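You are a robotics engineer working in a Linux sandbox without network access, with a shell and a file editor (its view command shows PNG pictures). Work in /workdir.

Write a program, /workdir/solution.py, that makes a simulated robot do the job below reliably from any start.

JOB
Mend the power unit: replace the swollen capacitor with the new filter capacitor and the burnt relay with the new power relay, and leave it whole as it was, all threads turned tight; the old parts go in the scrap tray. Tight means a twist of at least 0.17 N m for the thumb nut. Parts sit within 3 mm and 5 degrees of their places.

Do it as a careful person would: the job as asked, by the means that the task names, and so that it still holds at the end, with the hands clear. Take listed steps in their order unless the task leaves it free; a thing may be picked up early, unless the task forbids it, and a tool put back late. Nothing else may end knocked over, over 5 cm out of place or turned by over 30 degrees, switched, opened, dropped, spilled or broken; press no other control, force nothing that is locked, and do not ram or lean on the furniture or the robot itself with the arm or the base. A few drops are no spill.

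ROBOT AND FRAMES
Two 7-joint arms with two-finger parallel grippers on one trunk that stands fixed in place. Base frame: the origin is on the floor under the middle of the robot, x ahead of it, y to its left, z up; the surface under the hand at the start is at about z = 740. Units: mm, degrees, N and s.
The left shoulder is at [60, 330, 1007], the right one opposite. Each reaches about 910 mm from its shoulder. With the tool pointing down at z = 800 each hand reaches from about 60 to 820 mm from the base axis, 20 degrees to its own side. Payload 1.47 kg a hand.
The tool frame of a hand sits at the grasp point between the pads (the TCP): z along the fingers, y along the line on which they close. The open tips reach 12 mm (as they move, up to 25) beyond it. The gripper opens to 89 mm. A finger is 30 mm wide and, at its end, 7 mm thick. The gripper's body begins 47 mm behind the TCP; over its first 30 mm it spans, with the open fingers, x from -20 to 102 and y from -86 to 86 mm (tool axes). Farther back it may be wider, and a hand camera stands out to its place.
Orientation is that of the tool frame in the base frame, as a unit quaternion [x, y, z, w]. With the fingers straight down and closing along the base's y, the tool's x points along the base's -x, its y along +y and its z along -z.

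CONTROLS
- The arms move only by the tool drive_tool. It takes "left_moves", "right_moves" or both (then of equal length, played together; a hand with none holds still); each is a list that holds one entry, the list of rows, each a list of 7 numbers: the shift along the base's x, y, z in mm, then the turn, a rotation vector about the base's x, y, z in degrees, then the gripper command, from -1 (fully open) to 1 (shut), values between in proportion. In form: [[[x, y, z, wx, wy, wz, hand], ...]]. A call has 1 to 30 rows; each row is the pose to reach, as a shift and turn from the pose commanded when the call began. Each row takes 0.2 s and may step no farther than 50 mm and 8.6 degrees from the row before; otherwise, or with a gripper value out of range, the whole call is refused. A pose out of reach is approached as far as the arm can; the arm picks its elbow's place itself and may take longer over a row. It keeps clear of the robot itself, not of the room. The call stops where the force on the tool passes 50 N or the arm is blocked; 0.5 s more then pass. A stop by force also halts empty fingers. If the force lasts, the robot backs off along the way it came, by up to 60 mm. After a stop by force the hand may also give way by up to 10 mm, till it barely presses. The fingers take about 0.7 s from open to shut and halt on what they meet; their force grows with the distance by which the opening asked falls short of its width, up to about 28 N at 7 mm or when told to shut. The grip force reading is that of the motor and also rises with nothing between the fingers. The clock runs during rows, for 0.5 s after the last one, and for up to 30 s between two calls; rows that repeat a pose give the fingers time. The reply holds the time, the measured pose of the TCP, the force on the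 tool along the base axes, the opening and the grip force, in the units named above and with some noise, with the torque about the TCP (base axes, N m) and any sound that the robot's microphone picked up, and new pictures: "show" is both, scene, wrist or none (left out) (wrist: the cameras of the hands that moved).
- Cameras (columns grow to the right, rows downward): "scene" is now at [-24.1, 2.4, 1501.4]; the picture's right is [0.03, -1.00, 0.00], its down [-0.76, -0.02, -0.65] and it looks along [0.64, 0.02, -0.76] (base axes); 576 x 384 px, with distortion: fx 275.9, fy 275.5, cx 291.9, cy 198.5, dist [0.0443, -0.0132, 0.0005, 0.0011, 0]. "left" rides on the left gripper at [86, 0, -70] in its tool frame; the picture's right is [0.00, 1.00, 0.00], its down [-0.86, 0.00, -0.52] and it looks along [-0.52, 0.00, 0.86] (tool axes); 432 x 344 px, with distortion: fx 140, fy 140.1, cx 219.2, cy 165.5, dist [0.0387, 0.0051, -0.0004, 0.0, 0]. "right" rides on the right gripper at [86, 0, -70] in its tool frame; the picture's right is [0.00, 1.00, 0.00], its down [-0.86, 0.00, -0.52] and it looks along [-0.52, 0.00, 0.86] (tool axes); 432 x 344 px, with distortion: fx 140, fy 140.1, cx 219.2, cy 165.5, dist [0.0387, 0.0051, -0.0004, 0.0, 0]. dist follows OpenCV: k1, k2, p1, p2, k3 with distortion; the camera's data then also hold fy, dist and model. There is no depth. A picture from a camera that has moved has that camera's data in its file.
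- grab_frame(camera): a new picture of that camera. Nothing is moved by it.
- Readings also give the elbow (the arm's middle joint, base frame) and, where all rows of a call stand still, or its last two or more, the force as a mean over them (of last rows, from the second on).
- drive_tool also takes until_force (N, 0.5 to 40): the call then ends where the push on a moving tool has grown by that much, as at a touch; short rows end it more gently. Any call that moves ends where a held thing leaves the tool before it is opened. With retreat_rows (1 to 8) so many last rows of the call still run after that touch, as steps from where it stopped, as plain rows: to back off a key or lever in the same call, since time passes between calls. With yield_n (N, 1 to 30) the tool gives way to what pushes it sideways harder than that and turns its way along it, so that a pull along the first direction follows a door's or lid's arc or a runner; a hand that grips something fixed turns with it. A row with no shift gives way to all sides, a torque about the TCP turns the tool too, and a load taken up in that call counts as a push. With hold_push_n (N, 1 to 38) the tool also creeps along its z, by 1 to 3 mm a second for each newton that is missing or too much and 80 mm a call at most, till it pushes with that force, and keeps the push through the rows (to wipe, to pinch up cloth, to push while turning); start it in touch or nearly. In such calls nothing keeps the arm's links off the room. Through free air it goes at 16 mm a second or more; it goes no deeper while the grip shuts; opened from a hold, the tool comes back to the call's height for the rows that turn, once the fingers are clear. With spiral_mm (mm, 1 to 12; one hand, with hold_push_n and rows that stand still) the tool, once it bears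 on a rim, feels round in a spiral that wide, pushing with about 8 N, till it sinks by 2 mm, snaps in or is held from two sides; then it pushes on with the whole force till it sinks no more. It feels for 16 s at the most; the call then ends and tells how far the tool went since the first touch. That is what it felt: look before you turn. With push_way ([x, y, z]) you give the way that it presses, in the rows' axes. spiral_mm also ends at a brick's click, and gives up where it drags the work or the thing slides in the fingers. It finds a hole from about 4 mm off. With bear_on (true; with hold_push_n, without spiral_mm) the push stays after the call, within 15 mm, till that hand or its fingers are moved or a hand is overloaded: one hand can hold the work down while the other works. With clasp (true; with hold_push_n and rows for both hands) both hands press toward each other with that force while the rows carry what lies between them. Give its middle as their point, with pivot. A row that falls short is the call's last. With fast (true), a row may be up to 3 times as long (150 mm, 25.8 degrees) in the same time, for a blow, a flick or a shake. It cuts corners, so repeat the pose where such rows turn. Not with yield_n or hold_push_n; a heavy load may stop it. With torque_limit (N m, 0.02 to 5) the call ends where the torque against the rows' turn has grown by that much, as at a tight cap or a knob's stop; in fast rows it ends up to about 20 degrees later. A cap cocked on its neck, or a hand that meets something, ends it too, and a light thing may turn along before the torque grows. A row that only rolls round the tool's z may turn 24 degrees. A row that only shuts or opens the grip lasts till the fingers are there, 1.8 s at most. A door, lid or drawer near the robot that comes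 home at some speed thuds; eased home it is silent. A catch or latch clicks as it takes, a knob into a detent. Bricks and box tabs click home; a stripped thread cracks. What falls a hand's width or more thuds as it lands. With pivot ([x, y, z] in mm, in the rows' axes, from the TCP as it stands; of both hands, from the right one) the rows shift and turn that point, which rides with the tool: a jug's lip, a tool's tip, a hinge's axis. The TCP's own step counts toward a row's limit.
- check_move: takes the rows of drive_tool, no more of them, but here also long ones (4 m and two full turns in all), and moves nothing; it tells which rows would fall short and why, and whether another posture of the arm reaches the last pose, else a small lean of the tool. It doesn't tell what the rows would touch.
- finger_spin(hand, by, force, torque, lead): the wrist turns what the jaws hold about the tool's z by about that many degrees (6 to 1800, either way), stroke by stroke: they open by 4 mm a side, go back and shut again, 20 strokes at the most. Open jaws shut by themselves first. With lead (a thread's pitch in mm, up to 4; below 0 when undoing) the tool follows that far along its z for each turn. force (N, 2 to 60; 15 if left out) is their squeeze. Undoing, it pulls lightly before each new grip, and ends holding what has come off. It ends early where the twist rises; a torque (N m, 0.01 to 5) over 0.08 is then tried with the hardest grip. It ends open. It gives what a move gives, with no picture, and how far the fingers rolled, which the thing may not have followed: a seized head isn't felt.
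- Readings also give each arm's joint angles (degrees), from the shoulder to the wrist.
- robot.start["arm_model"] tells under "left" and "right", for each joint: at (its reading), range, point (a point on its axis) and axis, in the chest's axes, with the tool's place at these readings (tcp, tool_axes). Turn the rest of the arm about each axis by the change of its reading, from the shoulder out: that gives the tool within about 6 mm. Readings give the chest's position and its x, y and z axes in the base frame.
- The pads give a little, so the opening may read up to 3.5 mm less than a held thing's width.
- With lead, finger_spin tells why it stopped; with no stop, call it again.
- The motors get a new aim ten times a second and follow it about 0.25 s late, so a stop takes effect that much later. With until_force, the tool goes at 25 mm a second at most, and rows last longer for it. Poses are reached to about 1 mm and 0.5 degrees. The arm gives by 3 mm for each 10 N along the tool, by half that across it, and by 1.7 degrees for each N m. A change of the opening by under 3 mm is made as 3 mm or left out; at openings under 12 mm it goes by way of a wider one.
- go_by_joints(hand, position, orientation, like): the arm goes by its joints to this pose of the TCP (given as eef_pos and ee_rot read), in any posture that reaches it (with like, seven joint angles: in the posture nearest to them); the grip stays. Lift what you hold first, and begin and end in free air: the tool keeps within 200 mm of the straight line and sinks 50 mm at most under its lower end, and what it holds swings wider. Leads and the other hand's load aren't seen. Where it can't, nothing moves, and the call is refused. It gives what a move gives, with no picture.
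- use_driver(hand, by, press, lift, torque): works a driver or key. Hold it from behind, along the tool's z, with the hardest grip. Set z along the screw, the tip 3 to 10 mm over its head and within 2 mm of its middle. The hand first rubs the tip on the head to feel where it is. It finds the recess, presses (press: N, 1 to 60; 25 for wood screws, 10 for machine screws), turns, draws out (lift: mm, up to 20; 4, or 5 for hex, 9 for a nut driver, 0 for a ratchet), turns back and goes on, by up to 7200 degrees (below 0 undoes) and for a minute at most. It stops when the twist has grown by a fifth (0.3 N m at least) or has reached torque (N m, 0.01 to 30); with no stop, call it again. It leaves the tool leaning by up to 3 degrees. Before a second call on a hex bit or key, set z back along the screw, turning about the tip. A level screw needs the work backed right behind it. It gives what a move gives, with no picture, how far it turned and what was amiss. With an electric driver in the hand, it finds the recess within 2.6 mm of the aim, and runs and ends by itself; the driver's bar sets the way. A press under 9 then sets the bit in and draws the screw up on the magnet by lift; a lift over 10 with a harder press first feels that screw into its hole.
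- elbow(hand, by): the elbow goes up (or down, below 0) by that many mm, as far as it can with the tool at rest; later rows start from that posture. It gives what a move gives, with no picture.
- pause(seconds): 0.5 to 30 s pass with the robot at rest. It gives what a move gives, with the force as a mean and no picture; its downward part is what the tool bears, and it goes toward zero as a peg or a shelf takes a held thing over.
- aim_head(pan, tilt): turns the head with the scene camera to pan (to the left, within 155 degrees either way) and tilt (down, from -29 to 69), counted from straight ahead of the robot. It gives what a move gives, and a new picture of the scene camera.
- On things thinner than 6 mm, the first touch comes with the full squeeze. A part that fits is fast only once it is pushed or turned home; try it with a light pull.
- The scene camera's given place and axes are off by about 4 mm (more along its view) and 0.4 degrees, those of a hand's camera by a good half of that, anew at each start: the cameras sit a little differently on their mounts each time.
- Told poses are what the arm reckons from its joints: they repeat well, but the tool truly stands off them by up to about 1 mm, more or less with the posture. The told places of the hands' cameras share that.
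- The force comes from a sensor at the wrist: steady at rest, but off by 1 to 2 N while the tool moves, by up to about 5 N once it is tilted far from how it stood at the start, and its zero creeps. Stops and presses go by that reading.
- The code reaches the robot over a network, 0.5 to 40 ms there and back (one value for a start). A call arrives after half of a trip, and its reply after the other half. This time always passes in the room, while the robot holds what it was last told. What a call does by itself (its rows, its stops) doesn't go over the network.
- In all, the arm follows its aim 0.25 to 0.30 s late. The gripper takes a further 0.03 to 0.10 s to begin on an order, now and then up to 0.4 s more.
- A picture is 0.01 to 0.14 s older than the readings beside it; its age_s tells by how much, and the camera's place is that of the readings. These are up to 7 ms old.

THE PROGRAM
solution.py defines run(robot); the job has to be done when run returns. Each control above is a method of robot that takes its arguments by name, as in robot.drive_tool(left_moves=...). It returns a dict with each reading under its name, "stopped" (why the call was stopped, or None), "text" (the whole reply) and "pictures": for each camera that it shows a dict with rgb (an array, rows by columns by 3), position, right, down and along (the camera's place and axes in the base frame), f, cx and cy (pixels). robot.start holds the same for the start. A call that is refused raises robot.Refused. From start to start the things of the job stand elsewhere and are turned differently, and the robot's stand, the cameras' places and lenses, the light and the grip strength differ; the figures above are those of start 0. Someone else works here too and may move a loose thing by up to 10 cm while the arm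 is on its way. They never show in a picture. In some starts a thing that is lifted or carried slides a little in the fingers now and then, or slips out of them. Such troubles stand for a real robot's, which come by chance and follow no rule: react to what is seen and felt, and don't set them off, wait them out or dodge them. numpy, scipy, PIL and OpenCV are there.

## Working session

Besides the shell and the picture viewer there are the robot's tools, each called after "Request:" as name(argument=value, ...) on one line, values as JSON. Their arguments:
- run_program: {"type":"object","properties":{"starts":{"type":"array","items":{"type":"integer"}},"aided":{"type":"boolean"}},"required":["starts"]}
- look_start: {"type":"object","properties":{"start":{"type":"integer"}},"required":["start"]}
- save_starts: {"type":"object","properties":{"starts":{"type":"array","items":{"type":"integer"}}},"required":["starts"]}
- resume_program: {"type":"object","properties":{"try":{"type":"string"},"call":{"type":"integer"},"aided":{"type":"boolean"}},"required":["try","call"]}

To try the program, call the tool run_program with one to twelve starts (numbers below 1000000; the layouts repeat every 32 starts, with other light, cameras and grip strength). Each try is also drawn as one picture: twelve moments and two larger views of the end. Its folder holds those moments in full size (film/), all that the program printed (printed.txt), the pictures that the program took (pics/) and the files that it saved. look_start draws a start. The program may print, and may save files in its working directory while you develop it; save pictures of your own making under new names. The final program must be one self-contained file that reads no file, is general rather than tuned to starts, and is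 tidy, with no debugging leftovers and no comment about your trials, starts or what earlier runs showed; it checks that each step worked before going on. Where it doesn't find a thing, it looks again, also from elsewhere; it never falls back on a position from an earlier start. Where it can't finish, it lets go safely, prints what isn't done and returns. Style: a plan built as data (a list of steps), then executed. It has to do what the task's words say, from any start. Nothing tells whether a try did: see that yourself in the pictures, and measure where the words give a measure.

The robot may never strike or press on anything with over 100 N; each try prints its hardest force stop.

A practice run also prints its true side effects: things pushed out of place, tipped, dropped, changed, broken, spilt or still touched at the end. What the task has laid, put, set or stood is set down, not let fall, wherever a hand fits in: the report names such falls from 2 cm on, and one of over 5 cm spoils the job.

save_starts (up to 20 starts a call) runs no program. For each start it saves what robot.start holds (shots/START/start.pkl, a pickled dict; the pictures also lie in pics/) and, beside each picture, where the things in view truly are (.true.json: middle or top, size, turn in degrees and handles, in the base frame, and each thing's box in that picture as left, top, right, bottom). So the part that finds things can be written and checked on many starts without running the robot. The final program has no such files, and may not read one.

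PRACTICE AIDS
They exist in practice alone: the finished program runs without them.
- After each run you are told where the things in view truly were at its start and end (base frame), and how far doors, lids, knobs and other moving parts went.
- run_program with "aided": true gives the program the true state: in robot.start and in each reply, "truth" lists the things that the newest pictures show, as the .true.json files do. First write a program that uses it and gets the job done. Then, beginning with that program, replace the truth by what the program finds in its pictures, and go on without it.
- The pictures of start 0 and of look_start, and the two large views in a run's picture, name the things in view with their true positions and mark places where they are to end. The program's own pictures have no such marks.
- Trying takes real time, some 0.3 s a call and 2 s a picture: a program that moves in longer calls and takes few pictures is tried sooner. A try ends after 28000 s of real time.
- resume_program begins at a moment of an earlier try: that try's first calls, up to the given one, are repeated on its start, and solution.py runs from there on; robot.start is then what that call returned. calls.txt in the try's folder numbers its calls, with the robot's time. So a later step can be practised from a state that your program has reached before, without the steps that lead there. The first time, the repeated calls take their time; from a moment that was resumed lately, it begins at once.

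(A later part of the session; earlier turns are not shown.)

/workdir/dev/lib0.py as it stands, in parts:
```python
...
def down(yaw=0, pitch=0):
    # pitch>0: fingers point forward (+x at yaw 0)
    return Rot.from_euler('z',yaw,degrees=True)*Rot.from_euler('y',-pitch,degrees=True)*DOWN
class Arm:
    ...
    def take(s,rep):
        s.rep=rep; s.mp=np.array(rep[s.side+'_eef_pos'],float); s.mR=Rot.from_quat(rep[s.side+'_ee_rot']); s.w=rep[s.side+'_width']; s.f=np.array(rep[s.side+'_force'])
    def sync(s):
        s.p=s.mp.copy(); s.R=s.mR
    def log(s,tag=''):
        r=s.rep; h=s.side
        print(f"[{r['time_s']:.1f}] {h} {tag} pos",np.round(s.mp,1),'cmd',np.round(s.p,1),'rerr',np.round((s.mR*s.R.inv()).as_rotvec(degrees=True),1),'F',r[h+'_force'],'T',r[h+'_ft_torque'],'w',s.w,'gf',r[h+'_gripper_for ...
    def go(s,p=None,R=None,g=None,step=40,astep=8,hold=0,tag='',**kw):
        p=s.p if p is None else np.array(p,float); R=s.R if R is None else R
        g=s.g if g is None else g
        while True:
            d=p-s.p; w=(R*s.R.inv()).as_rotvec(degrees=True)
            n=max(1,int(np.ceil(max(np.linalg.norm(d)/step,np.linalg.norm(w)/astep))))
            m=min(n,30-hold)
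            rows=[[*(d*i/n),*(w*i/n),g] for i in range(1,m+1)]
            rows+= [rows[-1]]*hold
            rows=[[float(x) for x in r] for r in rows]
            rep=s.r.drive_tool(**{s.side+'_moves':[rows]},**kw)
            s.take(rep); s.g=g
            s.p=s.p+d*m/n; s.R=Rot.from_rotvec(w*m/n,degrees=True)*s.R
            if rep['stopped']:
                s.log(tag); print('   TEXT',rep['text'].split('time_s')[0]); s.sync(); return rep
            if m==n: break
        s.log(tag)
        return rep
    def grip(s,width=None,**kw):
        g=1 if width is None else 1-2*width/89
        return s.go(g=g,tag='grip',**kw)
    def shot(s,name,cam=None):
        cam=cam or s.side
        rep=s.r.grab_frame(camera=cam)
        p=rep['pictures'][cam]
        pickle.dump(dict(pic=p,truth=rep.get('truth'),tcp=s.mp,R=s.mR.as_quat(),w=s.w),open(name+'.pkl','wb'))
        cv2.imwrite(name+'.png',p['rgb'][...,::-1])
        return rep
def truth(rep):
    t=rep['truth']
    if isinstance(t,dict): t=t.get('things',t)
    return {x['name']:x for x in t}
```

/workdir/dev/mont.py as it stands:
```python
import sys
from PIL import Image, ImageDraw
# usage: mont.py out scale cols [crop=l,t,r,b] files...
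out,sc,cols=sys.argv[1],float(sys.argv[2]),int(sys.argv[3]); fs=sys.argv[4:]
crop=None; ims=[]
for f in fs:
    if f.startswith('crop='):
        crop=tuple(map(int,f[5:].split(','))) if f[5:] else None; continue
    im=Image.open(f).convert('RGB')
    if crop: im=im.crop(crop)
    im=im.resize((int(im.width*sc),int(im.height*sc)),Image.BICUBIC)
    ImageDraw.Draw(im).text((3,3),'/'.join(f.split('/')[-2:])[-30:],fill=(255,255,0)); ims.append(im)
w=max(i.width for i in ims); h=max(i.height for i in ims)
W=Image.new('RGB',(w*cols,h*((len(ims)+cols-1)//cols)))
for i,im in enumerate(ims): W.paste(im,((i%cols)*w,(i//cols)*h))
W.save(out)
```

Request:
run_program(starts=[0], aided=true)

```text
start 0: the program ran to its end; ended at 116 s after 45 calls; force stops 0; side effects: none; picture: runs/004_start0/film.png
truly, at the start (base frame, mm): vented guard middle [615.0, 32.0, 795.0], turned -90.0 degrees; filter capacitor middle [683.0, 349.0, 755.0], turned -145.0 degrees; power relay middle [520.0, 245.0, 753.0], turned -159.0 degrees; thumb nut middle [615.0, 32.0, 829.0], turned -90.0 degrees; burnt relay middle [584.0, 32.0, 788.0], turned -90.0 degrees; psu scrap top [558.0, -181.0, 744.0], turned -19.0 degrees; scrap tray middle [558.0, -181.0, 751.0], turned -19.0 degrees; power unit middle [615.0, 80.0, 785.0], turned -90.0 degrees
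truly, at the end (base frame, mm): vented guard middle [615.0, 32.0, 795.0], turned -90.0 degrees; filter capacitor middle [683.0, 349.0, 755.0], turned -145.0 degrees; power relay middle [520.0, 245.0, 753.0], turned -159.0 degrees; thumb nut middle [615.0, 32.0, 832.0], turned 100.0 degrees; burnt relay middle [584.0, 32.0, 788.0], turned -90.0 degrees; psu scrap top [558.0, -181.0, 744.0], turned -19.0 degrees; power unit middle [615.0, 80.0, 785.0], turned -90.0 degrees; scrap tray middle [558.0, -181.0, 751.0], turned -19.0 degrees; spares holder middle [702.0, 265.0, 747.0], turned -92.0 degrees; leaflet middle [899.0, -2.0, 873.0], turned -87.0 degrees
e {}
[36.1] right touch 22 pos [470.2 -60.  765.4] cmd [470. -60. 745.] rerr [ 0.  -0.1  0. ] F [-0.2, -0.1, 0.3] T [0.02, -0.01, 0.0] w 22.0 gf 0.0 stop stopped in row 5 (right hand): the force on the tool changed by as much as was asked; the commanded pose now lies on the row's line, as far along as the tool got {}
   TEXT 
[36.8] right  pos [470.  -60.1 772. ] cmd [470. -60. 772.] rerr [ 0.1 -0.   0. ] F [-0.2, 0.2, -0.1] T [-0.03, -0.03, 0.01] w 22.0 gf 0.1 stop None {}
[37.8] right grip pos [470.  -60.1 771.9] cmd [470. -60. 772.] rerr [ 0.1 -0.   0. ] F [-0.4, 0.1, 0.0] T [-0.01, -0.06, 0.01] w 0.0 gf 22.3 stop None {}
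[39.5] right touch None pos [469.8 -60.2 764.6] cmd [470. -60. 745.] rerr [ 0.1 -0.   0. ] F [0.1, -0.1, 0.6] T [-0.01, 0.02, 0.01] w 0.0 gf 22.7 stop stopped in row 6 (right hand): the force on the tool changed by as much as was asked; the commanded pose now lies on the row's line, as far along as the tool got {}
   TEXT 
[40.2] right  pos [470.4 -60.1 772.1] cmd [470. -60. 772.] rerr [0. 0. 0.] F [0.1, 0.3, 0.4] T [-0.04, 0.02, 0.0] w 0.0 gf 23.1 stop None {}
[41.3] right grip pos [470.3 -59.9 772.2] cmd [470. -60. 772.] rerr [0. 0. 0.] F [0.0, -0.1, 0.0] T [0.02, 0.0, 0.0] w 45.2 gf 0.1 stop None {}
[42.7] right  pos [469.7 -60.6 899.7] cmd [470. -60. 900.] rerr [ 0.  -0.1 -0. ] F [-0.1, 0.0, -0.2] T [0.0, -0.01, 0.0] w 45.2 gf 0.1 stop None {}
[44.2] right  pos [615.   32.3 899.9] cmd [615.  32. 900.] rerr [-0.1  0.1  0. ] F [-0.1, 0.3, 0.3] T [-0.04, -0.03, -0.01] w 45.2 gf 0.1 stop None {}
[45.2] right  pos [615.3  31.8 848.8] cmd [615.  32. 849.] rerr [0. 0. 0.] F [0.0, 0.4, 0.7] T [-0.04, 0.0, 0.0] w 45.2 gf 0.1 stop None {}
time_s: 116.2
left_eef_pos: [405.5, 222.3, 1100.7]
left_ee_rot: [0.0, 1.0, 0.0, 0.0]
left_force: [0.1, 0.4, -0.1]
left_mean force: [0.04, 0.34, -0.03]
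left_ft_torque: [-0.05, 0.02, 0.01]
left_width: 88.7
left_gripper_force: 0.1
left_joint angles: [23.6, -22.2, -4.9, 116.8, -1.9, 85.4, -160.8]
left_elbow: [5.2, 358.9, 1298.1]
right_eef_pos: [614.7, 32.0, 851.6]
right_ee_rot: [-0.09, 0.996, 0.0, 0.005]
right_force: [-0.1, 0.1, -0.1]
right_mean force: [-0.04, 0.03, 0.09]
right_ft_torque: [-0.02, -0.02, 0.0]
right_width: 34.0
right_gripper_force: 0.0
right_joint angles: [16.4, 47.5, 26.4, 71.1, -21.5, 65.7, -146.3]
right_elbow: [291.1, -238.1, 1170.2]
chest position: [-0.0, 0.0, 1006.9]
chest axes: [[1.0, 0.0, 0.0], [0.0, 1.0, 0.0], [0.0, 0.0, 1.0]]
head pan, tilt: [5.0, 50.0]
fingers rolled: -910.0
strokes: 6
```

```bash
cd /workdir/runs/004_start0; grep touch printed.txt | cut -c1-150; tail -3 calls.txt; python3 ../../dev/mont.py ../../v/m.png 1.1 3 room0.png room1.png room2.png fing30.png nut0.png nut1.png
```

```text
[19.0] right touch 89 pos [470.5 -59.6 752.3] cmd [470. -60. 745.] rerr [0. 0. 0.] F [-0.1, 0.2, 0.4] T [-0.02, -0.03, 0.01] w 88.7 gf 0.2 stop stoppe
[22.8] right touch 60 pos [469.4 -60.2 761.1] cmd [470. -60. 745.] rerr [0. 0. 0.] F [-0.6, 0.0, 0.8] T [0.0, -0.07, 0.02] w 60.0 gf 0.4 stop stopped 
[26.3] right touch 45 pos [470.1 -59.8 763.7] cmd [470. -60. 745.] rerr [0. 0. 0.] F [0.0, 0.1, 0.6] T [-0.04, -0.01, 0.01] w 44.8 gf 0.0 stop stopped
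[29.6] right touch 36 pos [469.5 -60.2 764.7] cmd [470. -60. 745.] rerr [0. 0. 0.] F [-0.2, 0.3, 0.1] T [-0.05, -0.03, 0.01] w 35.9 gf 0.0 stop stoppe
[32.8] right touch 30 pos [470.1 -59.9 765. ] cmd [470. -60. 745.] rerr [0. 0. 0.] F [-0.4, 0.4, 0.5] T [-0.07, -0.05, 0.0] w 30.0 gf 0.0 stop stopped
[36.1] right touch 22 pos [470.2 -60.  765.4] cmd [470. -60. 745.] rerr [ 0.  -0.1  0. ] F [-0.2, -0.1, 0.3] T [0.02, -0.01, 0.0] w 22.0 gf 0.0 stop s
[39.5] right touch None pos [469.8 -60.2 764.6] cmd [470. -60. 745.] rerr [ 0.1 -0.   0. ] F [0.1, -0.1, 0.6] T [-0.01, 0.02, 0.01] w 0.0 gf 22.7 stop
43 45.2 s grab_frame
44 116.2 s finger_spin
45 116.2 s grab_frame
```

View /workdir/v/m.png

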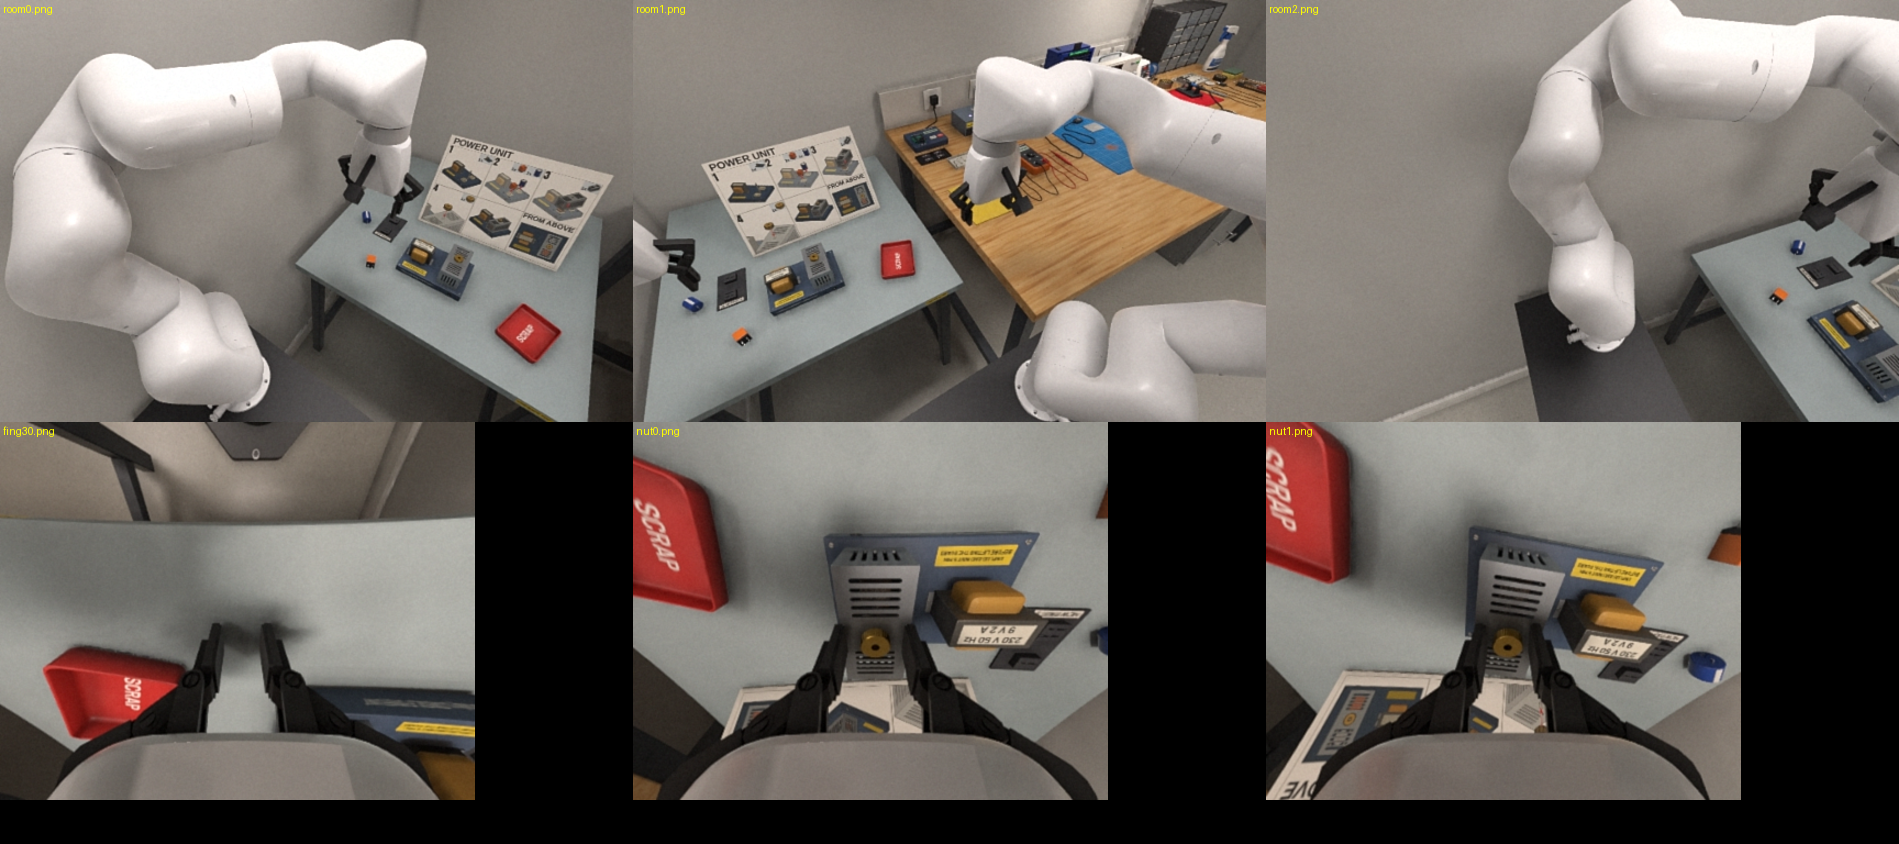

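```bash
cd /workdir
sed -i "s/print('   TEXT',rep\['text'\].split('time_s')\[0\]); //; s/,'stop',r\['stopped'\], {k:v for k,v in r.items() if 'sound' in k or 'heard' in k})/,'J',r[h+'_joint angles'],(r['stopped'] or '')[:90], extra(r))/; s/,'cmd',np.round(s.p,1),'rerr',np.round((s.mR\*s.R.inv()).as_rotvec(degrees=True),1)//" dev/lib0.py
cat >> dev/lib0.py <<'EOF'
def extra(r):
    return {k:v for k,v in r.items() if not k.startswith(('left_','right_','chest','head','time','text','pictures','truth','stopped','arm_model'))} or ''
def tr(rep,*names):
    T=truth(rep)
    for n in names:
        if n in T: print('   TRUE',n,T[n]['centre'],'yaw',T[n]['yaw'],'tilt',T[n]['tilt'],T[n]['foot_top_z'])
EOF
cat > dev/e3.py <<'EOF'
def run(robot):
    A=Arm(robot,'right')
    for i in range(4):
        r=robot.finger_spin(hand='right',by=-1800,lead=-1.0); A.take(r); A.sync(); A.log('spin'); A.g=1
        tr(A.shot('nut2'),'thumb nut')
        if A.w<26: break
    A.go(A.p+[0,0,30]); tr(A.shot('nut3'),'thumb nut')
    A.go([470,-40,880],down(0)); A.go([470,-40,775]); A.go([470,-40,755],step=2,until_force=3)
    A.grip(40); A.go([470,-40,880]); A.grip(75)
    A.go([615,32,880]); tr(A.shot('stud'),'thumb nut'); A.go([615,32,822],step=15,until_force=8); A.grip(); A.shot('g0')
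    A.go([615,32,900],step=15); tr(A.shot('g1'),'vented guard')
    A.go([740,-140,900]); A.go([740,-140,810]); A.go([740,-140,785],step=2,until_force=3); A.grip(80); A.go([740,-140,900])
    A.grip(89)
    A.go([615,32,880]); tr(A.shot('o0'),'vented guard','swollen capacitor','burnt relay'); print(list(truth(A.rep)) if 'truth' in A.rep else '')
    A.go([615,20,860],down(90)); A.shot('o1')
EOF
cat dev/lib0.py dev/e3.py > solution.py
```

```text
(no output)
```

Request:
resume_program(try="004_start0", call=45, aided=true)

```text
start 0: the program ran to its end; ended at 249 s after 29 calls; force stops 0; side effects: none; picture: runs/005_start0/film.png
truly, at the start (base frame, mm): vented guard middle [615.0, 32.0, 795.0], turned -90.0 degrees; filter capacitor middle [683.0, 349.0, 755.0], turned -145.0 degrees; power relay middle [520.0, 245.0, 753.0], turned -159.0 degrees; thumb nut middle [615.0, 32.0, 829.0], turned -90.0 degrees; burnt relay middle [584.0, 32.0, 788.0], turned -90.0 degrees; psu scrap top [558.0, -181.0, 744.0], turned -19.0 degrees; scrap tray middle [558.0, -181.0, 751.0], turned -19.0 degrees; power unit middle [615.0, 80.0, 785.0], turned -90.0 degrees
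truly, at the end (base frame, mm): vented guard middle [740.0, -140.0, 768.0], turned -90.0 degrees; filter capacitor middle [683.0, 349.0, 755.0], turned -145.0 degrees; power relay middle [520.0, 245.0, 753.0], turned -159.0 degrees; thumb nut middle [470.0, -40.0, 746.0], turned -90.0 degrees; swollen capacitor middle [646.0, 32.0, 791.0], turned -90.0 degrees; burnt relay middle [584.0, 32.0, 788.0], turned -90.0 degrees; psu scrap top [558.0, -181.0, 744.0], turned -19.0 degrees; power unit middle [615.0, 80.0, 785.0], turned -90.0 degrees; scrap tray middle [558.0, -181.0, 751.0], turned -19.0 degrees; leaflet middle [899.0, -2.0, 873.0], turned -87.0 degrees; spares holder middle [702.0, 265.0, 747.0], turned -92.0 degrees
truly, parts that move: socket clamp turns from 0 (shut) to 105 (open) degrees: -0 at the start, -0 to -0 on the way, -0 at the end
0]  {"right joints allow a turn about the tool's z of": [330.0, -40.0]}
   TRUE vented guard [615.0, 32.0, 873.0] yaw -90.0 tilt 0 [845.0, 901.0]
[238.3] right  pos [ 739.8 -140.3  899. ] F [-0.7, 0.3, -1.7] T [-0.03, -0.09, 0.0] w 56.0 gf 28.0 J [6.6, 63.1, 29.2, 34.3, -25.5, 86.3, -157.5]  {"right joints allow a turn about the tool's z of": [340.0, -20.0]}
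[239.6] right  pos [ 739.4 -140.5  809.8] F [-0.3, -0.3, -1.5] T [0.04, -0.04, 0.0] w 56.0 gf 27.5 J [3.0, 64.0, 28.7, 48.7, -26.7, 72.4, -154.8]  {"right joints allow a turn about the tool's z of": [350.0, -20.0]}
[242.1] right  pos [ 739.4 -140.3  794.6] F [0.5, 0.3, -0.1] T [0.01, 0.07, -0.02] w 56.0 gf 28.2 J [3.0, 64.9, 28.4, 49.4, -26.9, 70.7, -154.6] stopped in row 10 (right hand): the force on the tool changed by as much as was asked; the {"right joints allow a turn about the tool's z of": [350.0, -20.0]}
[243.0] right grip pos [ 739.4 -140.4  794.6] F [-0.4, 0.1, 0.1] T [-0.01, -0.05, 0.01] w 80.4 gf 0.0 J [3.0, 64.9, 28.4, 49.4, -26.9, 70.8, -154.6]  {"right joints allow a turn about the tool's z of": [350.0, -20.0]}
[244.2] right  pos [ 740.9 -140.6  899.3] F [-0.5, -0.2, -0.2] T [0.02, -0.07, 0.0] w 80.4 gf 0.0 J [7.3, 63.8, 28.3, 32.7, -24.9, 86.9, -157.9]  {"right joints allow a turn about the tool's z of": [340.0, -20.0]}
[245.1] right grip pos [ 740.4 -140.1  899.8] F [-0.5, -0.1, 0.3] T [0.02, -0.07, 0.0] w 88.7 gf 0.1 J [7.1, 63.4, 28.3, 33.5, -24.9, 86.5, -157.7]  {"right joints allow a turn about the tool's z of": [340.0, -20.0]}
[247.0] right  pos [615.2  32.  880.5] F [-0.5, 0.0, 0.4] T [0.01, -0.06, 0.0] w 88.7 gf 0.0 J [13.5, 47.7, 32.3, 67.7, -24.5, 71.0, -135.1]  {"right joints allow a turn about the tool's z of": [330.0, -50.0]}
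   TRUE vented guard [740.0, -140.0, 768.0] yaw -90.0 tilt 0 [740.0, 796.0]
   TRUE swollen capacitor [646.0, 32.0, 791.0] yaw -90.0 tilt 0 [769.0, 813.0]
   TRUE burnt relay [584.0, 32.0, 788.0] yaw -90.0 tilt 0 [769.0, 807.0]
['vented guard', 'filter capacitor', 'power relay', 'thumb nut', 'swollen capacitor', 'burnt relay', 'psu scrap', 'power unit', 'scrap tray', 'leaflet', 'spares holder']
[249.3] right  pos [615.4  24.3 867.3] F [-1.0, 0.5, 0.6] T [-0.06, -0.14, 0.0] w 88.7 gf 0.0 J [-5.8, 80.6, 94.4, 67.1, -83.1, 97.2, -175.4]  {'right hand out of reach, approached as far as the arm can': 'row 8 (row 8: joint 7 at its end (1 is at the shoulder); short by 1.0 mm and 3.0 degrees)', "right joints allow a turn about the tool's z of": [350.0, 0.0]}
```

```bash
cd /workdir/runs/005_start0; head -22 printed.txt | sed 's/{"right joints allow[^}]*}//; s/, "right joints.*//' | cut -c1-330; python3 ../../dev/mont.py ../../v/m.png 3 3 crop=120,80,320,250 nut3.png stud.png g1.png o0.png o1.png
```

```text
[187.3] right spin pos [615.1  32.  853.2] F [-0.7, 0.0, 0.1] T [0.0, -0.12, -0.01] w 34.0 gf 0.1 J [11.2, 49.0, 34.6, 71.8, -28.0, 66.1, -153.5]  {'fingers rolled': -910.0, 'strokes': 6}
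   TRUE thumb nut [615.0, 32.0, 834.0] yaw -69.0 tilt 0 [828.0, 841.0]
[217.2] right spin pos [614.9  31.7 859. ] F [-0.5, -0.2, -0.2] T [0.04, -0.07, 0.0] w 22.4 gf 28.1 J [9.7, 49.1, 37.2, 71.8, -29.8, 67.1, -163.0] it has come off its thread and is still held {'fingers rolled': -370.0, 'strokes': 3}
   TRUE thumb nut [615.0, 32.0, 841.0] yaw -59.0 tilt 1 [834.0, 847.0]
[218.8] right  pos [614.6  31.5 887.5] F [-0.3, 0.2, -0.1] T [-0.03, -0.05, 0.0] w 22.4 gf 28.3 J [9.8, 47.5, 37.9, 69.7, -28.8, 70.5, -163.8]  
   TRUE thumb nut [615.0, 32.0, 869.0] yaw -59.0 tilt 1 [863.0, 876.0]
[220.3] right  pos [469.8 -41.1 877.1] F [-0.7, -0.4, -0.1] T [0.03, -0.1, 0.0] w 22.4 gf 27.8 J [-4.9, 15.8, 42.4, 117.5, -13.6, 51.3, -134.9]  
[222.3] right  pos [469.9 -39.2 775. ] F [-0.1, -0.2, -0.3] T [0.02, -0.03, -0.01] w 22.4 gf 28.6 J [1.0, 28.3, 35.1, 120.2, -25.7, 38.8, -126.6]  
[224.2] right  pos [470.1 -39.8 765.5] F [-0.4, 0.0, 0.6] T [-0.03, -0.05, 0.01] w 22.4 gf 28.1 J [1.7, 29.6, 34.2, 120.1, -26.9, 37.7, -125.9] stopped in row 7 (right hand): the force on the tool changed by as much as was asked; the  
[225.1] right grip pos [470.  -39.8 765.5] F [-0.4, 0.1, 0.3] T [-0.02, -0.06, 0.01] w 40.1 gf 0.0 J [1.7, 29.6, 34.2, 120.2, -26.9, 37.7, -125.9]  
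[226.3] right  pos [469.6 -40.  879.6] F [0.1, -0.5, -0.1] T [0.06, 0.01, 0.0] w 40.1 gf 0.0 J [-5.5, 15.8, 43.1, 117.3, -13.7, 51.6, -134.8]  
[227.2] right grip pos [469.7 -40.  879.8] F [-0.5, -0.2, -0.1] T [0.03, -0.08, 0.0] w 75.2 gf 0.1 J [-5.4, 15.8, 43.1, 117.3, -13.7, 51.7, -134.8]  
[229.5] right  pos [615.4  30.2 879.7] F [-0.2, 0.0, 0.2] T [0.0, -0.04, 0.0] w 75.2 gf 0.0 J [12.4, 48.1, 33.9, 68.0, -25.8, 71.1, -134.5]  
   TRUE thumb nut [470.0, -40.0, 746.0] yaw -90.0 tilt 0 [740.0, 753.0]
[233.2] right  pos [614.8  31.2 821.2] F [-0.4, -0.6, 0.3] T [0.08, -0.05, 0.0] w 75.2 gf 0.0 J [12.4, 51.6, 32.5, 71.7, -27.6, 64.2, -133.2]  
[234.7] right grip pos [614.4  31.6 821.2] F [0.1, 0.1, 0.1] T [0.03, -0.07, 0.01] w 56.0 gf 27.6 J [12.4, 51.5, 32.5, 71.8, -27.6, 64.2, -133.2]  
[236.6] right  pos [614.7  31.8 899.6] F [0.0, -0.1, -1.1] T [0.0, 0.0, 0.0] w 56.0 gf 28.2 J [13.0, 47.2, 34.1, 65.9, -25.2, 73.8, -135.0]  
   TRUE vented guard [615.0, 32.0, 873.0] yaw -90.0 tilt 0 [845.0, 901.0]
[238.3] right  pos [ 739.8 -140.3  899. ] F [-0.7, 0.3, -1.7] T [-0.03, -0.09, 0.0] w 56.0 gf 28.0 J [6.6, 63.1, 29.2, 34.3, -25.5, 86.3, -157.5]  
[239.6] right  pos [ 739.4 -140.5  809.8] F [-0.3, -0.3, -1.5] T [0.04, -0.04, 0.0] w 56.0 gf 27.5 J [3.0, 64.0, 28.7, 48.7, -26.7, 72.4, -154.8]  
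[242.1] right  pos [ 739.4 -140.3  794.6] F [0.5, 0.3, -0.1] T [0.01, 0.07, -0.02] w 56.0 gf 28.2 J [3.0, 64.9, 28.4, 49.4, -26.9, 70.7, -154.6] stopped in row 10 (right hand): the force on the tool changed by as much as was asked; the 
[243.0] right grip pos [ 739.4 -140.4  794.6] F [-0.4, 0.1, 0.1] T [-0.01, -0.05, 0.01] w 80.4 gf 0.0 J [3.0, 64.9, 28.4, 49.4, -26.9, 70.8, -154.6]  
```

View /workdir/v/m.png

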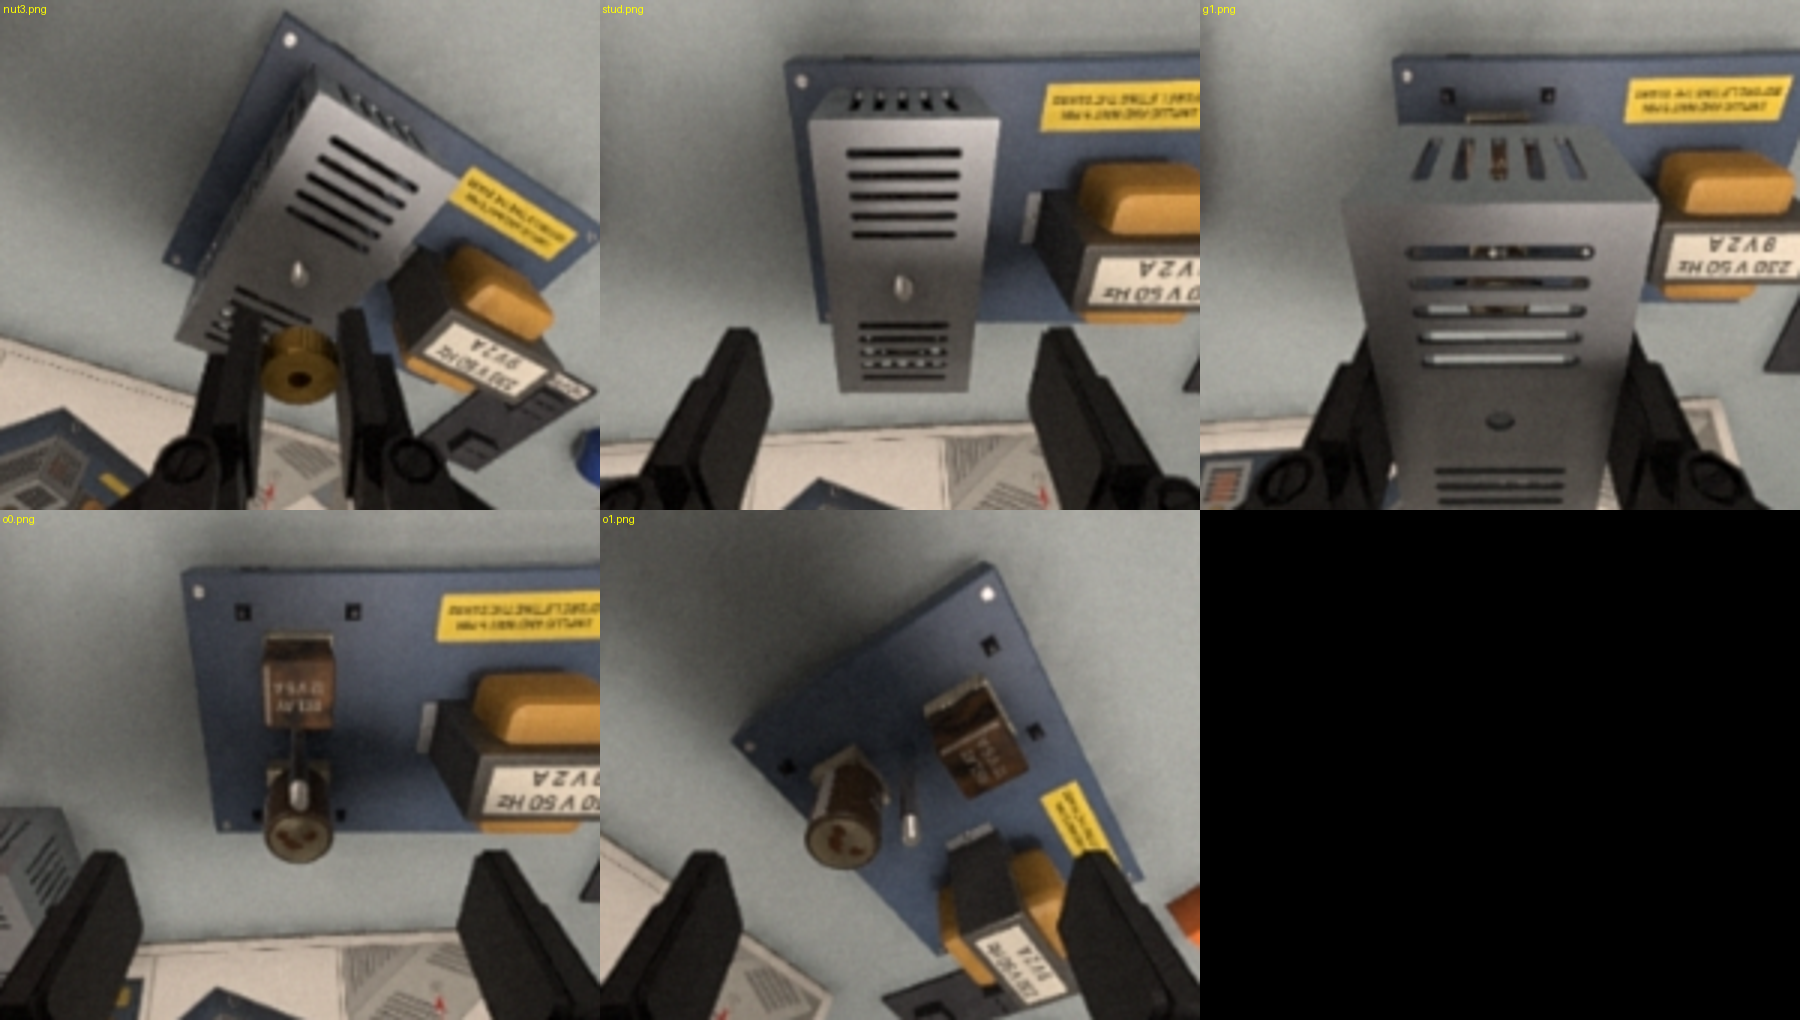

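```bash
cd /workdir
sed -i "s/if not k.startswith(('left_',/if 'joints allow' not in k and not k.startswith(('left_',/" dev/lib0.py
tail -5 runs/005_start0/calls.txt
cat > dev/e4.py <<'EOF'
def run(robot):
    A=Arm(robot,'right'); L=Arm(robot,'left')
    A.grip(50)
    A.go([646,32,880]); A.go([646,32,816],step=15,until_force=8); A.grip()
    for i in range(4):
        A.go(A.p+[0,0,3],step=1,hold=2)
    A.go([646,32,880],step=15); tr(A.shot('p0'),'swollen capacitor')
    A.go([560,-60,1000],down(0)); 
    L.go([520,130,1000],down(-45,45)); tr(L.shot('p1'),'swollen capacitor')
    L.go([405,222,1100],down(0))
    A.go([580,-190,850]); A.go([580,-190,770],step=5,until_force=3); A.grip(50); A.go([580,-190,880]); tr(A.shot('p2'),'swollen capacitor')
    A.go([584,32,880]); A.go([584,32,812],step=15,until_force=8); A.grip()
    for i in range(4):
        A.go(A.p+[0,0,3],step=1,hold=2)
    A.go([584,32,880],step=15); tr(A.shot('p3'),'burnt relay')
    A.go([530,-170,880]); A.go([530,-170,820]); A.go([530,-170,770],step=5,until_force=3); A.grip(50); A.go([530,-170,880]); A.grip(89); tr(A.shot('p4'),'burnt relay','swollen capacitor')
    A.go([620,32,880]); A.go([620,20,835]); A.shot('s0')
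    A.go([680,20,835]); A.shot('s1')
    A.go([720,20,800],down(0,20)); A.shot('s2')
EOF
cat dev/lib0.py dev/e4.py > solution.py
```

```text
70 245.1 s drive_tool
71 247.0 s drive_tool
72 247.0 s grab_frame
73 249.3 s drive_tool
74 249.3 s grab_frame
```

Request:
resume_program(try="005_start0", call=72, aided=true)

```text
start 0: the program ran to its end; ended at 300 s after 42 calls; force stops 0; side effects: none; picture: runs/006_start0/film.png
truly, at the start (base frame, mm): vented guard middle [615.0, 32.0, 795.0], turned -90.0 degrees; filter capacitor middle [683.0, 349.0, 755.0], turned -145.0 degrees; power relay middle [520.0, 245.0, 753.0], turned -159.0 degrees; thumb nut middle [615.0, 32.0, 829.0], turned -90.0 degrees; burnt relay middle [584.0, 32.0, 788.0], turned -90.0 degrees; psu scrap top [558.0, -181.0, 744.0], turned -19.0 degrees; scrap tray middle [558.0, -181.0, 751.0], turned -19.0 degrees; power unit middle [615.0, 80.0, 785.0], turned -90.0 degrees
truly, at the end (base frame, mm): vented guard middle [740.0, -140.0, 768.0], turned -90.0 degrees; filter capacitor middle [683.0, 349.0, 755.0], turned -145.0 degrees; power relay middle [520.0, 245.0, 753.0], turned -159.0 degrees; thumb nut middle [470.0, -40.0, 746.0], turned -90.0 degrees; swollen capacitor middle [555.0, -215.0, 759.0], turned -89.0 degrees; burnt relay middle [529.0, -179.0, 763.0], turned -89.0 degrees; psu scrap top [559.0, -189.0, 744.0], turned -18.0 degrees; power unit middle [615.0, 80.0, 785.0], turned -90.0 degrees; leaflet middle [899.0, -2.0, 873.0], turned -87.0 degrees; spares holder middle [702.0, 265.0, 747.0], turned -92.0 degrees; scrap tray middle [559.0, -189.0, 751.0], turned -18.0 degrees
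1}
[284.1] right  pos [583.9  32.1 820.9] F [0.2, 0.0, 0.1] T [0.01, 0.04, -0.01] w 26.0 gf 28.6 J [12.4, 45.8, 31.1, 81.4, -25.3, 59.9, -131.4]  {'heard': 'pop', 'stops so far': 1}
[285.6] right  pos [583.7  32.2 824.1] F [-0.3, 0.0, -0.4] T [0.01, -0.05, 0.0] w 26.0 gf 27.7 J [12.4, 45.6, 31.2, 81.3, -25.2, 60.2, -131.4]  {'stops so far': 1}
[286.9] right  pos [583.7  32.3 879.6] F [-0.1, 0.3, -0.1] T [-0.03, -0.02, -0.01] w 26.0 gf 27.9 J [12.0, 41.8, 32.8, 78.2, -23.1, 66.8, -132.7]  {'stops so far': 1}
   TRUE burnt relay [584.0, 32.0, 856.0] yaw -90.0 tilt 0 [836.0, 875.0]
[288.7] right  pos [ 529.9 -169.5  880.2] F [-0.2, 0.0, 0.4] T [-0.01, -0.04, -0.01] w 26.0 gf 28.2 J [-16.4, 13.4, 36.9, 118.5, -10.3, 51.1, -153.8]  {'stops so far': 1}
[289.6] right  pos [ 530.4 -168.8  819.9] F [-0.5, -0.1, 0.3] T [0.02, -0.08, 0.0] w 26.0 gf 27.7 J [-13.9, 20.4, 34.0, 121.1, -16.6, 43.0, -149.3]  {'stops so far': 1}
[291.9] right  pos [ 529.5 -169.9  787. ] F [-0.5, -0.3, 0.6] T [0.01, -0.06, 0.0] w 26.0 gf 28.0 J [-12.3, 24.5, 31.7, 121.8, -20.3, 38.9, -146.8] stopped in row 8 (right hand): the force on the tool changed by as much as was asked; the  {'stops so far': 1}
[292.8] right grip pos [ 529.4 -169.8  787. ] F [-0.4, 0.2, 0.6] T [0.01, -0.08, 0.01] w 50.0 gf 0.1 J [-12.3, 24.5, 31.7, 121.8, -20.3, 38.9, -146.8]  {'stops so far': 1}
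[293.9] right  pos [ 529.5 -170.   879.8] F [0.0, -0.1, 0.2] T [0.02, -0.01, 0.0] w 50.0 gf 0.1 J [-16.7, 13.4, 37.3, 118.6, -10.4, 51.1, -153.6]  {'stops so far': 1}
[295.1] right grip pos [ 529.6 -169.8  880. ] F [0.0, 0.0, 0.2] T [-0.01, 0.0, 0.0] w 88.7 gf 0.0 J [-16.7, 13.5, 37.2, 118.5, -10.5, 51.1, -153.6]  {'stops so far': 1}
   TRUE burnt relay [529.0, -179.0, 763.0] yaw -89.0 tilt 0 [744.0, 782.0]
   TRUE swollen capacitor [555.0, -215.0, 759.0] yaw -89.0 tilt 90 [738.0, 780.0]
[296.8] right  pos [621.4  31.3 880.7] F [0.7, -0.4, 0.5] T [0.05, 0.06, 0.0] w 88.7 gf 0.1 J [14.3, 49.1, 31.8, 65.0, -24.8, 72.3, -135.5]  {'stops so far': 1}
[297.8] right  pos [620.   20.3 835.1] F [0.0, -0.2, 0.4] T [0.04, -0.01, 0.01] w 88.7 gf 0.1 J [12.2, 49.8, 31.2, 71.7, -25.8, 65.3, -135.0]  {'stops so far': 1}
[298.8] right  pos [680.4  20.1 836.4] F [0.0, 0.2, 1.3] T [-0.02, -0.03, 0.0] w 88.7 gf 0.1 J [19.3, 65.8, 28.3, 40.1, -26.1, 78.2, -142.6]  {'stops so far': 1}
[299.9] right  pos [719.9  20.2 799.8] F [-0.2, -0.1, -0.2] T [0.01, -0.02, 0.0] w 88.7 gf 0.1 J [17.3, 58.0, 21.5, 65.0, -38.4, 46.5, -129.5]  {'stops so far': 1}
```

```bash
cd /workdir/runs/006_start0; head -26 printed.txt | sed 's/ T \[[^]]*\]//; s/ J \[[^]]*\]//' | cut -c1-200; python3 ../../dev/mont.py ../../v/m.png 3 3 crop=120,60,320,230 p0.png p1.png p4.png crop=140,40,340,210 s0.png s1.png crop=140,0,340,170 s2.png
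```

```text
[248.2] right grip pos [615.1  31.8 879.8] F [-0.1, -0.3, 0.3] w 50.0 gf 0.1  
[249.0] right  pos [646.3  32.1 879.6] F [-0.1, 0.0, 0.3] w 50.0 gf 0.1  
[252.1] right  pos [646.5  31.7 815.5] F [-0.3, -0.5, 0.7] w 50.0 gf 0.0  
[253.3] right grip pos [646.2  31.9 815.4] F [-0.3, -0.3, 0.3] w 30.0 gf 27.7  
[254.8] right  pos [646.2  31.9 815.4] F [0.8, 0.6, -7.0] w 30.0 gf 28.0  
[256.4] right  pos [646.3  31.6 817.9] F [0.0, -0.1, -9.3] w 30.0 gf 27.8  
[257.9] right  pos [646.4  32.2 824.9] F [-0.4, -0.1, -0.3] w 30.0 gf 28.2  {'heard': 'pop'}
[259.4] right  pos [646.2  32.2 827.1] F [-0.3, -0.1, -0.3] w 30.0 gf 27.4  
[260.8] right  pos [646.1  32.3 879.2] F [-0.2, 0.1, -0.2] w 30.0 gf 27.6  
   TRUE swollen capacitor [646.0, 32.0, 855.0] yaw -90.0 tilt 0 [833.0, 877.0]
[262.5] right  pos [559.9 -60.2 999.5] F [-0.2, 0.2, 0.0] w 30.0 gf 27.8  
[263.7] left  pos [ 434.8  198.8 1073.6] F [-0.1, 0.3, 0.5] w 88.7 gf 0.0 stopped in row 4 (left hand): the arm was blocked; the commanded pose is now the measured  {'the left forearm leant on somethi
   TRUE swollen capacitor [560.0, -60.0, 975.0] yaw -90.0 tilt 0 [953.0, 997.0]
[264.7] left  pos [ 404.6  221.1 1100.8] F [-0.6, 0.2, 0.0] w 88.7 gf 0.0  {'stops so far': 1}
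[266.4] right  pos [ 580.5 -189.9  849.5] F [-0.2, -0.4, 0.0] w 30.0 gf 27.8  {'stops so far': 1}
[269.6] right  pos [ 580.6 -190.3  790.3] F [0.1, -0.5, 0.6] w 30.0 gf 27.6 stopped in row 14 (right hand): the force on the tool changed by as much as was asked; the {'stops so far': 1}
[270.6] right grip pos [ 580.5 -190.2  790.2] F [-0.2, -0.1, 0.1] w 49.6 gf 0.1  {'stops so far': 1}
[271.7] right  pos [ 579.6 -189.7  879.9] F [-0.5, -0.5, 0.0] w 49.6 gf 0.0  {'stops so far': 1}
   TRUE swollen capacitor [554.0, -190.0, 759.0] yaw -90.0 tilt 90 [744.0, 774.0]
[274.3] right  pos [583.8  31.4 879.7] F [-0.2, -0.3, 0.3] w 49.6 gf 0.2  {'stops so far': 1}
[277.5] right  pos [583.6  32.2 812.2] F [-0.2, -0.1, 0.4] w 49.6 gf 0.1  {'stops so far': 1}
[279.4] right grip pos [584.1  31.8 812. ] F [-0.2, 0.9, 0.7] w 26.0 gf 28.1  {'stops so far': 1}
[281.0] right  pos [584.1  31.9 812. ] F [0.8, 0.9, -4.6] w 26.0 gf 27.9  {'stops so far': 1}
[282.5] right  pos [584.  32. 814.] F [0.4, -1.6, -9.1] w 26.0 gf 28.0  {'stops so far': 1}
[284.1] right  pos [583.9  32.1 820.9] F [0.2, 0.0, 0.1] w 26.0 gf 28.6  {'heard': 'pop', 'stops so far': 1}
[285.6] right  pos [583.7  32.2 824.1] F [-0.3, 0.0, -0.4] w 26.0 gf 27.7  {'stops so far': 1}
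```

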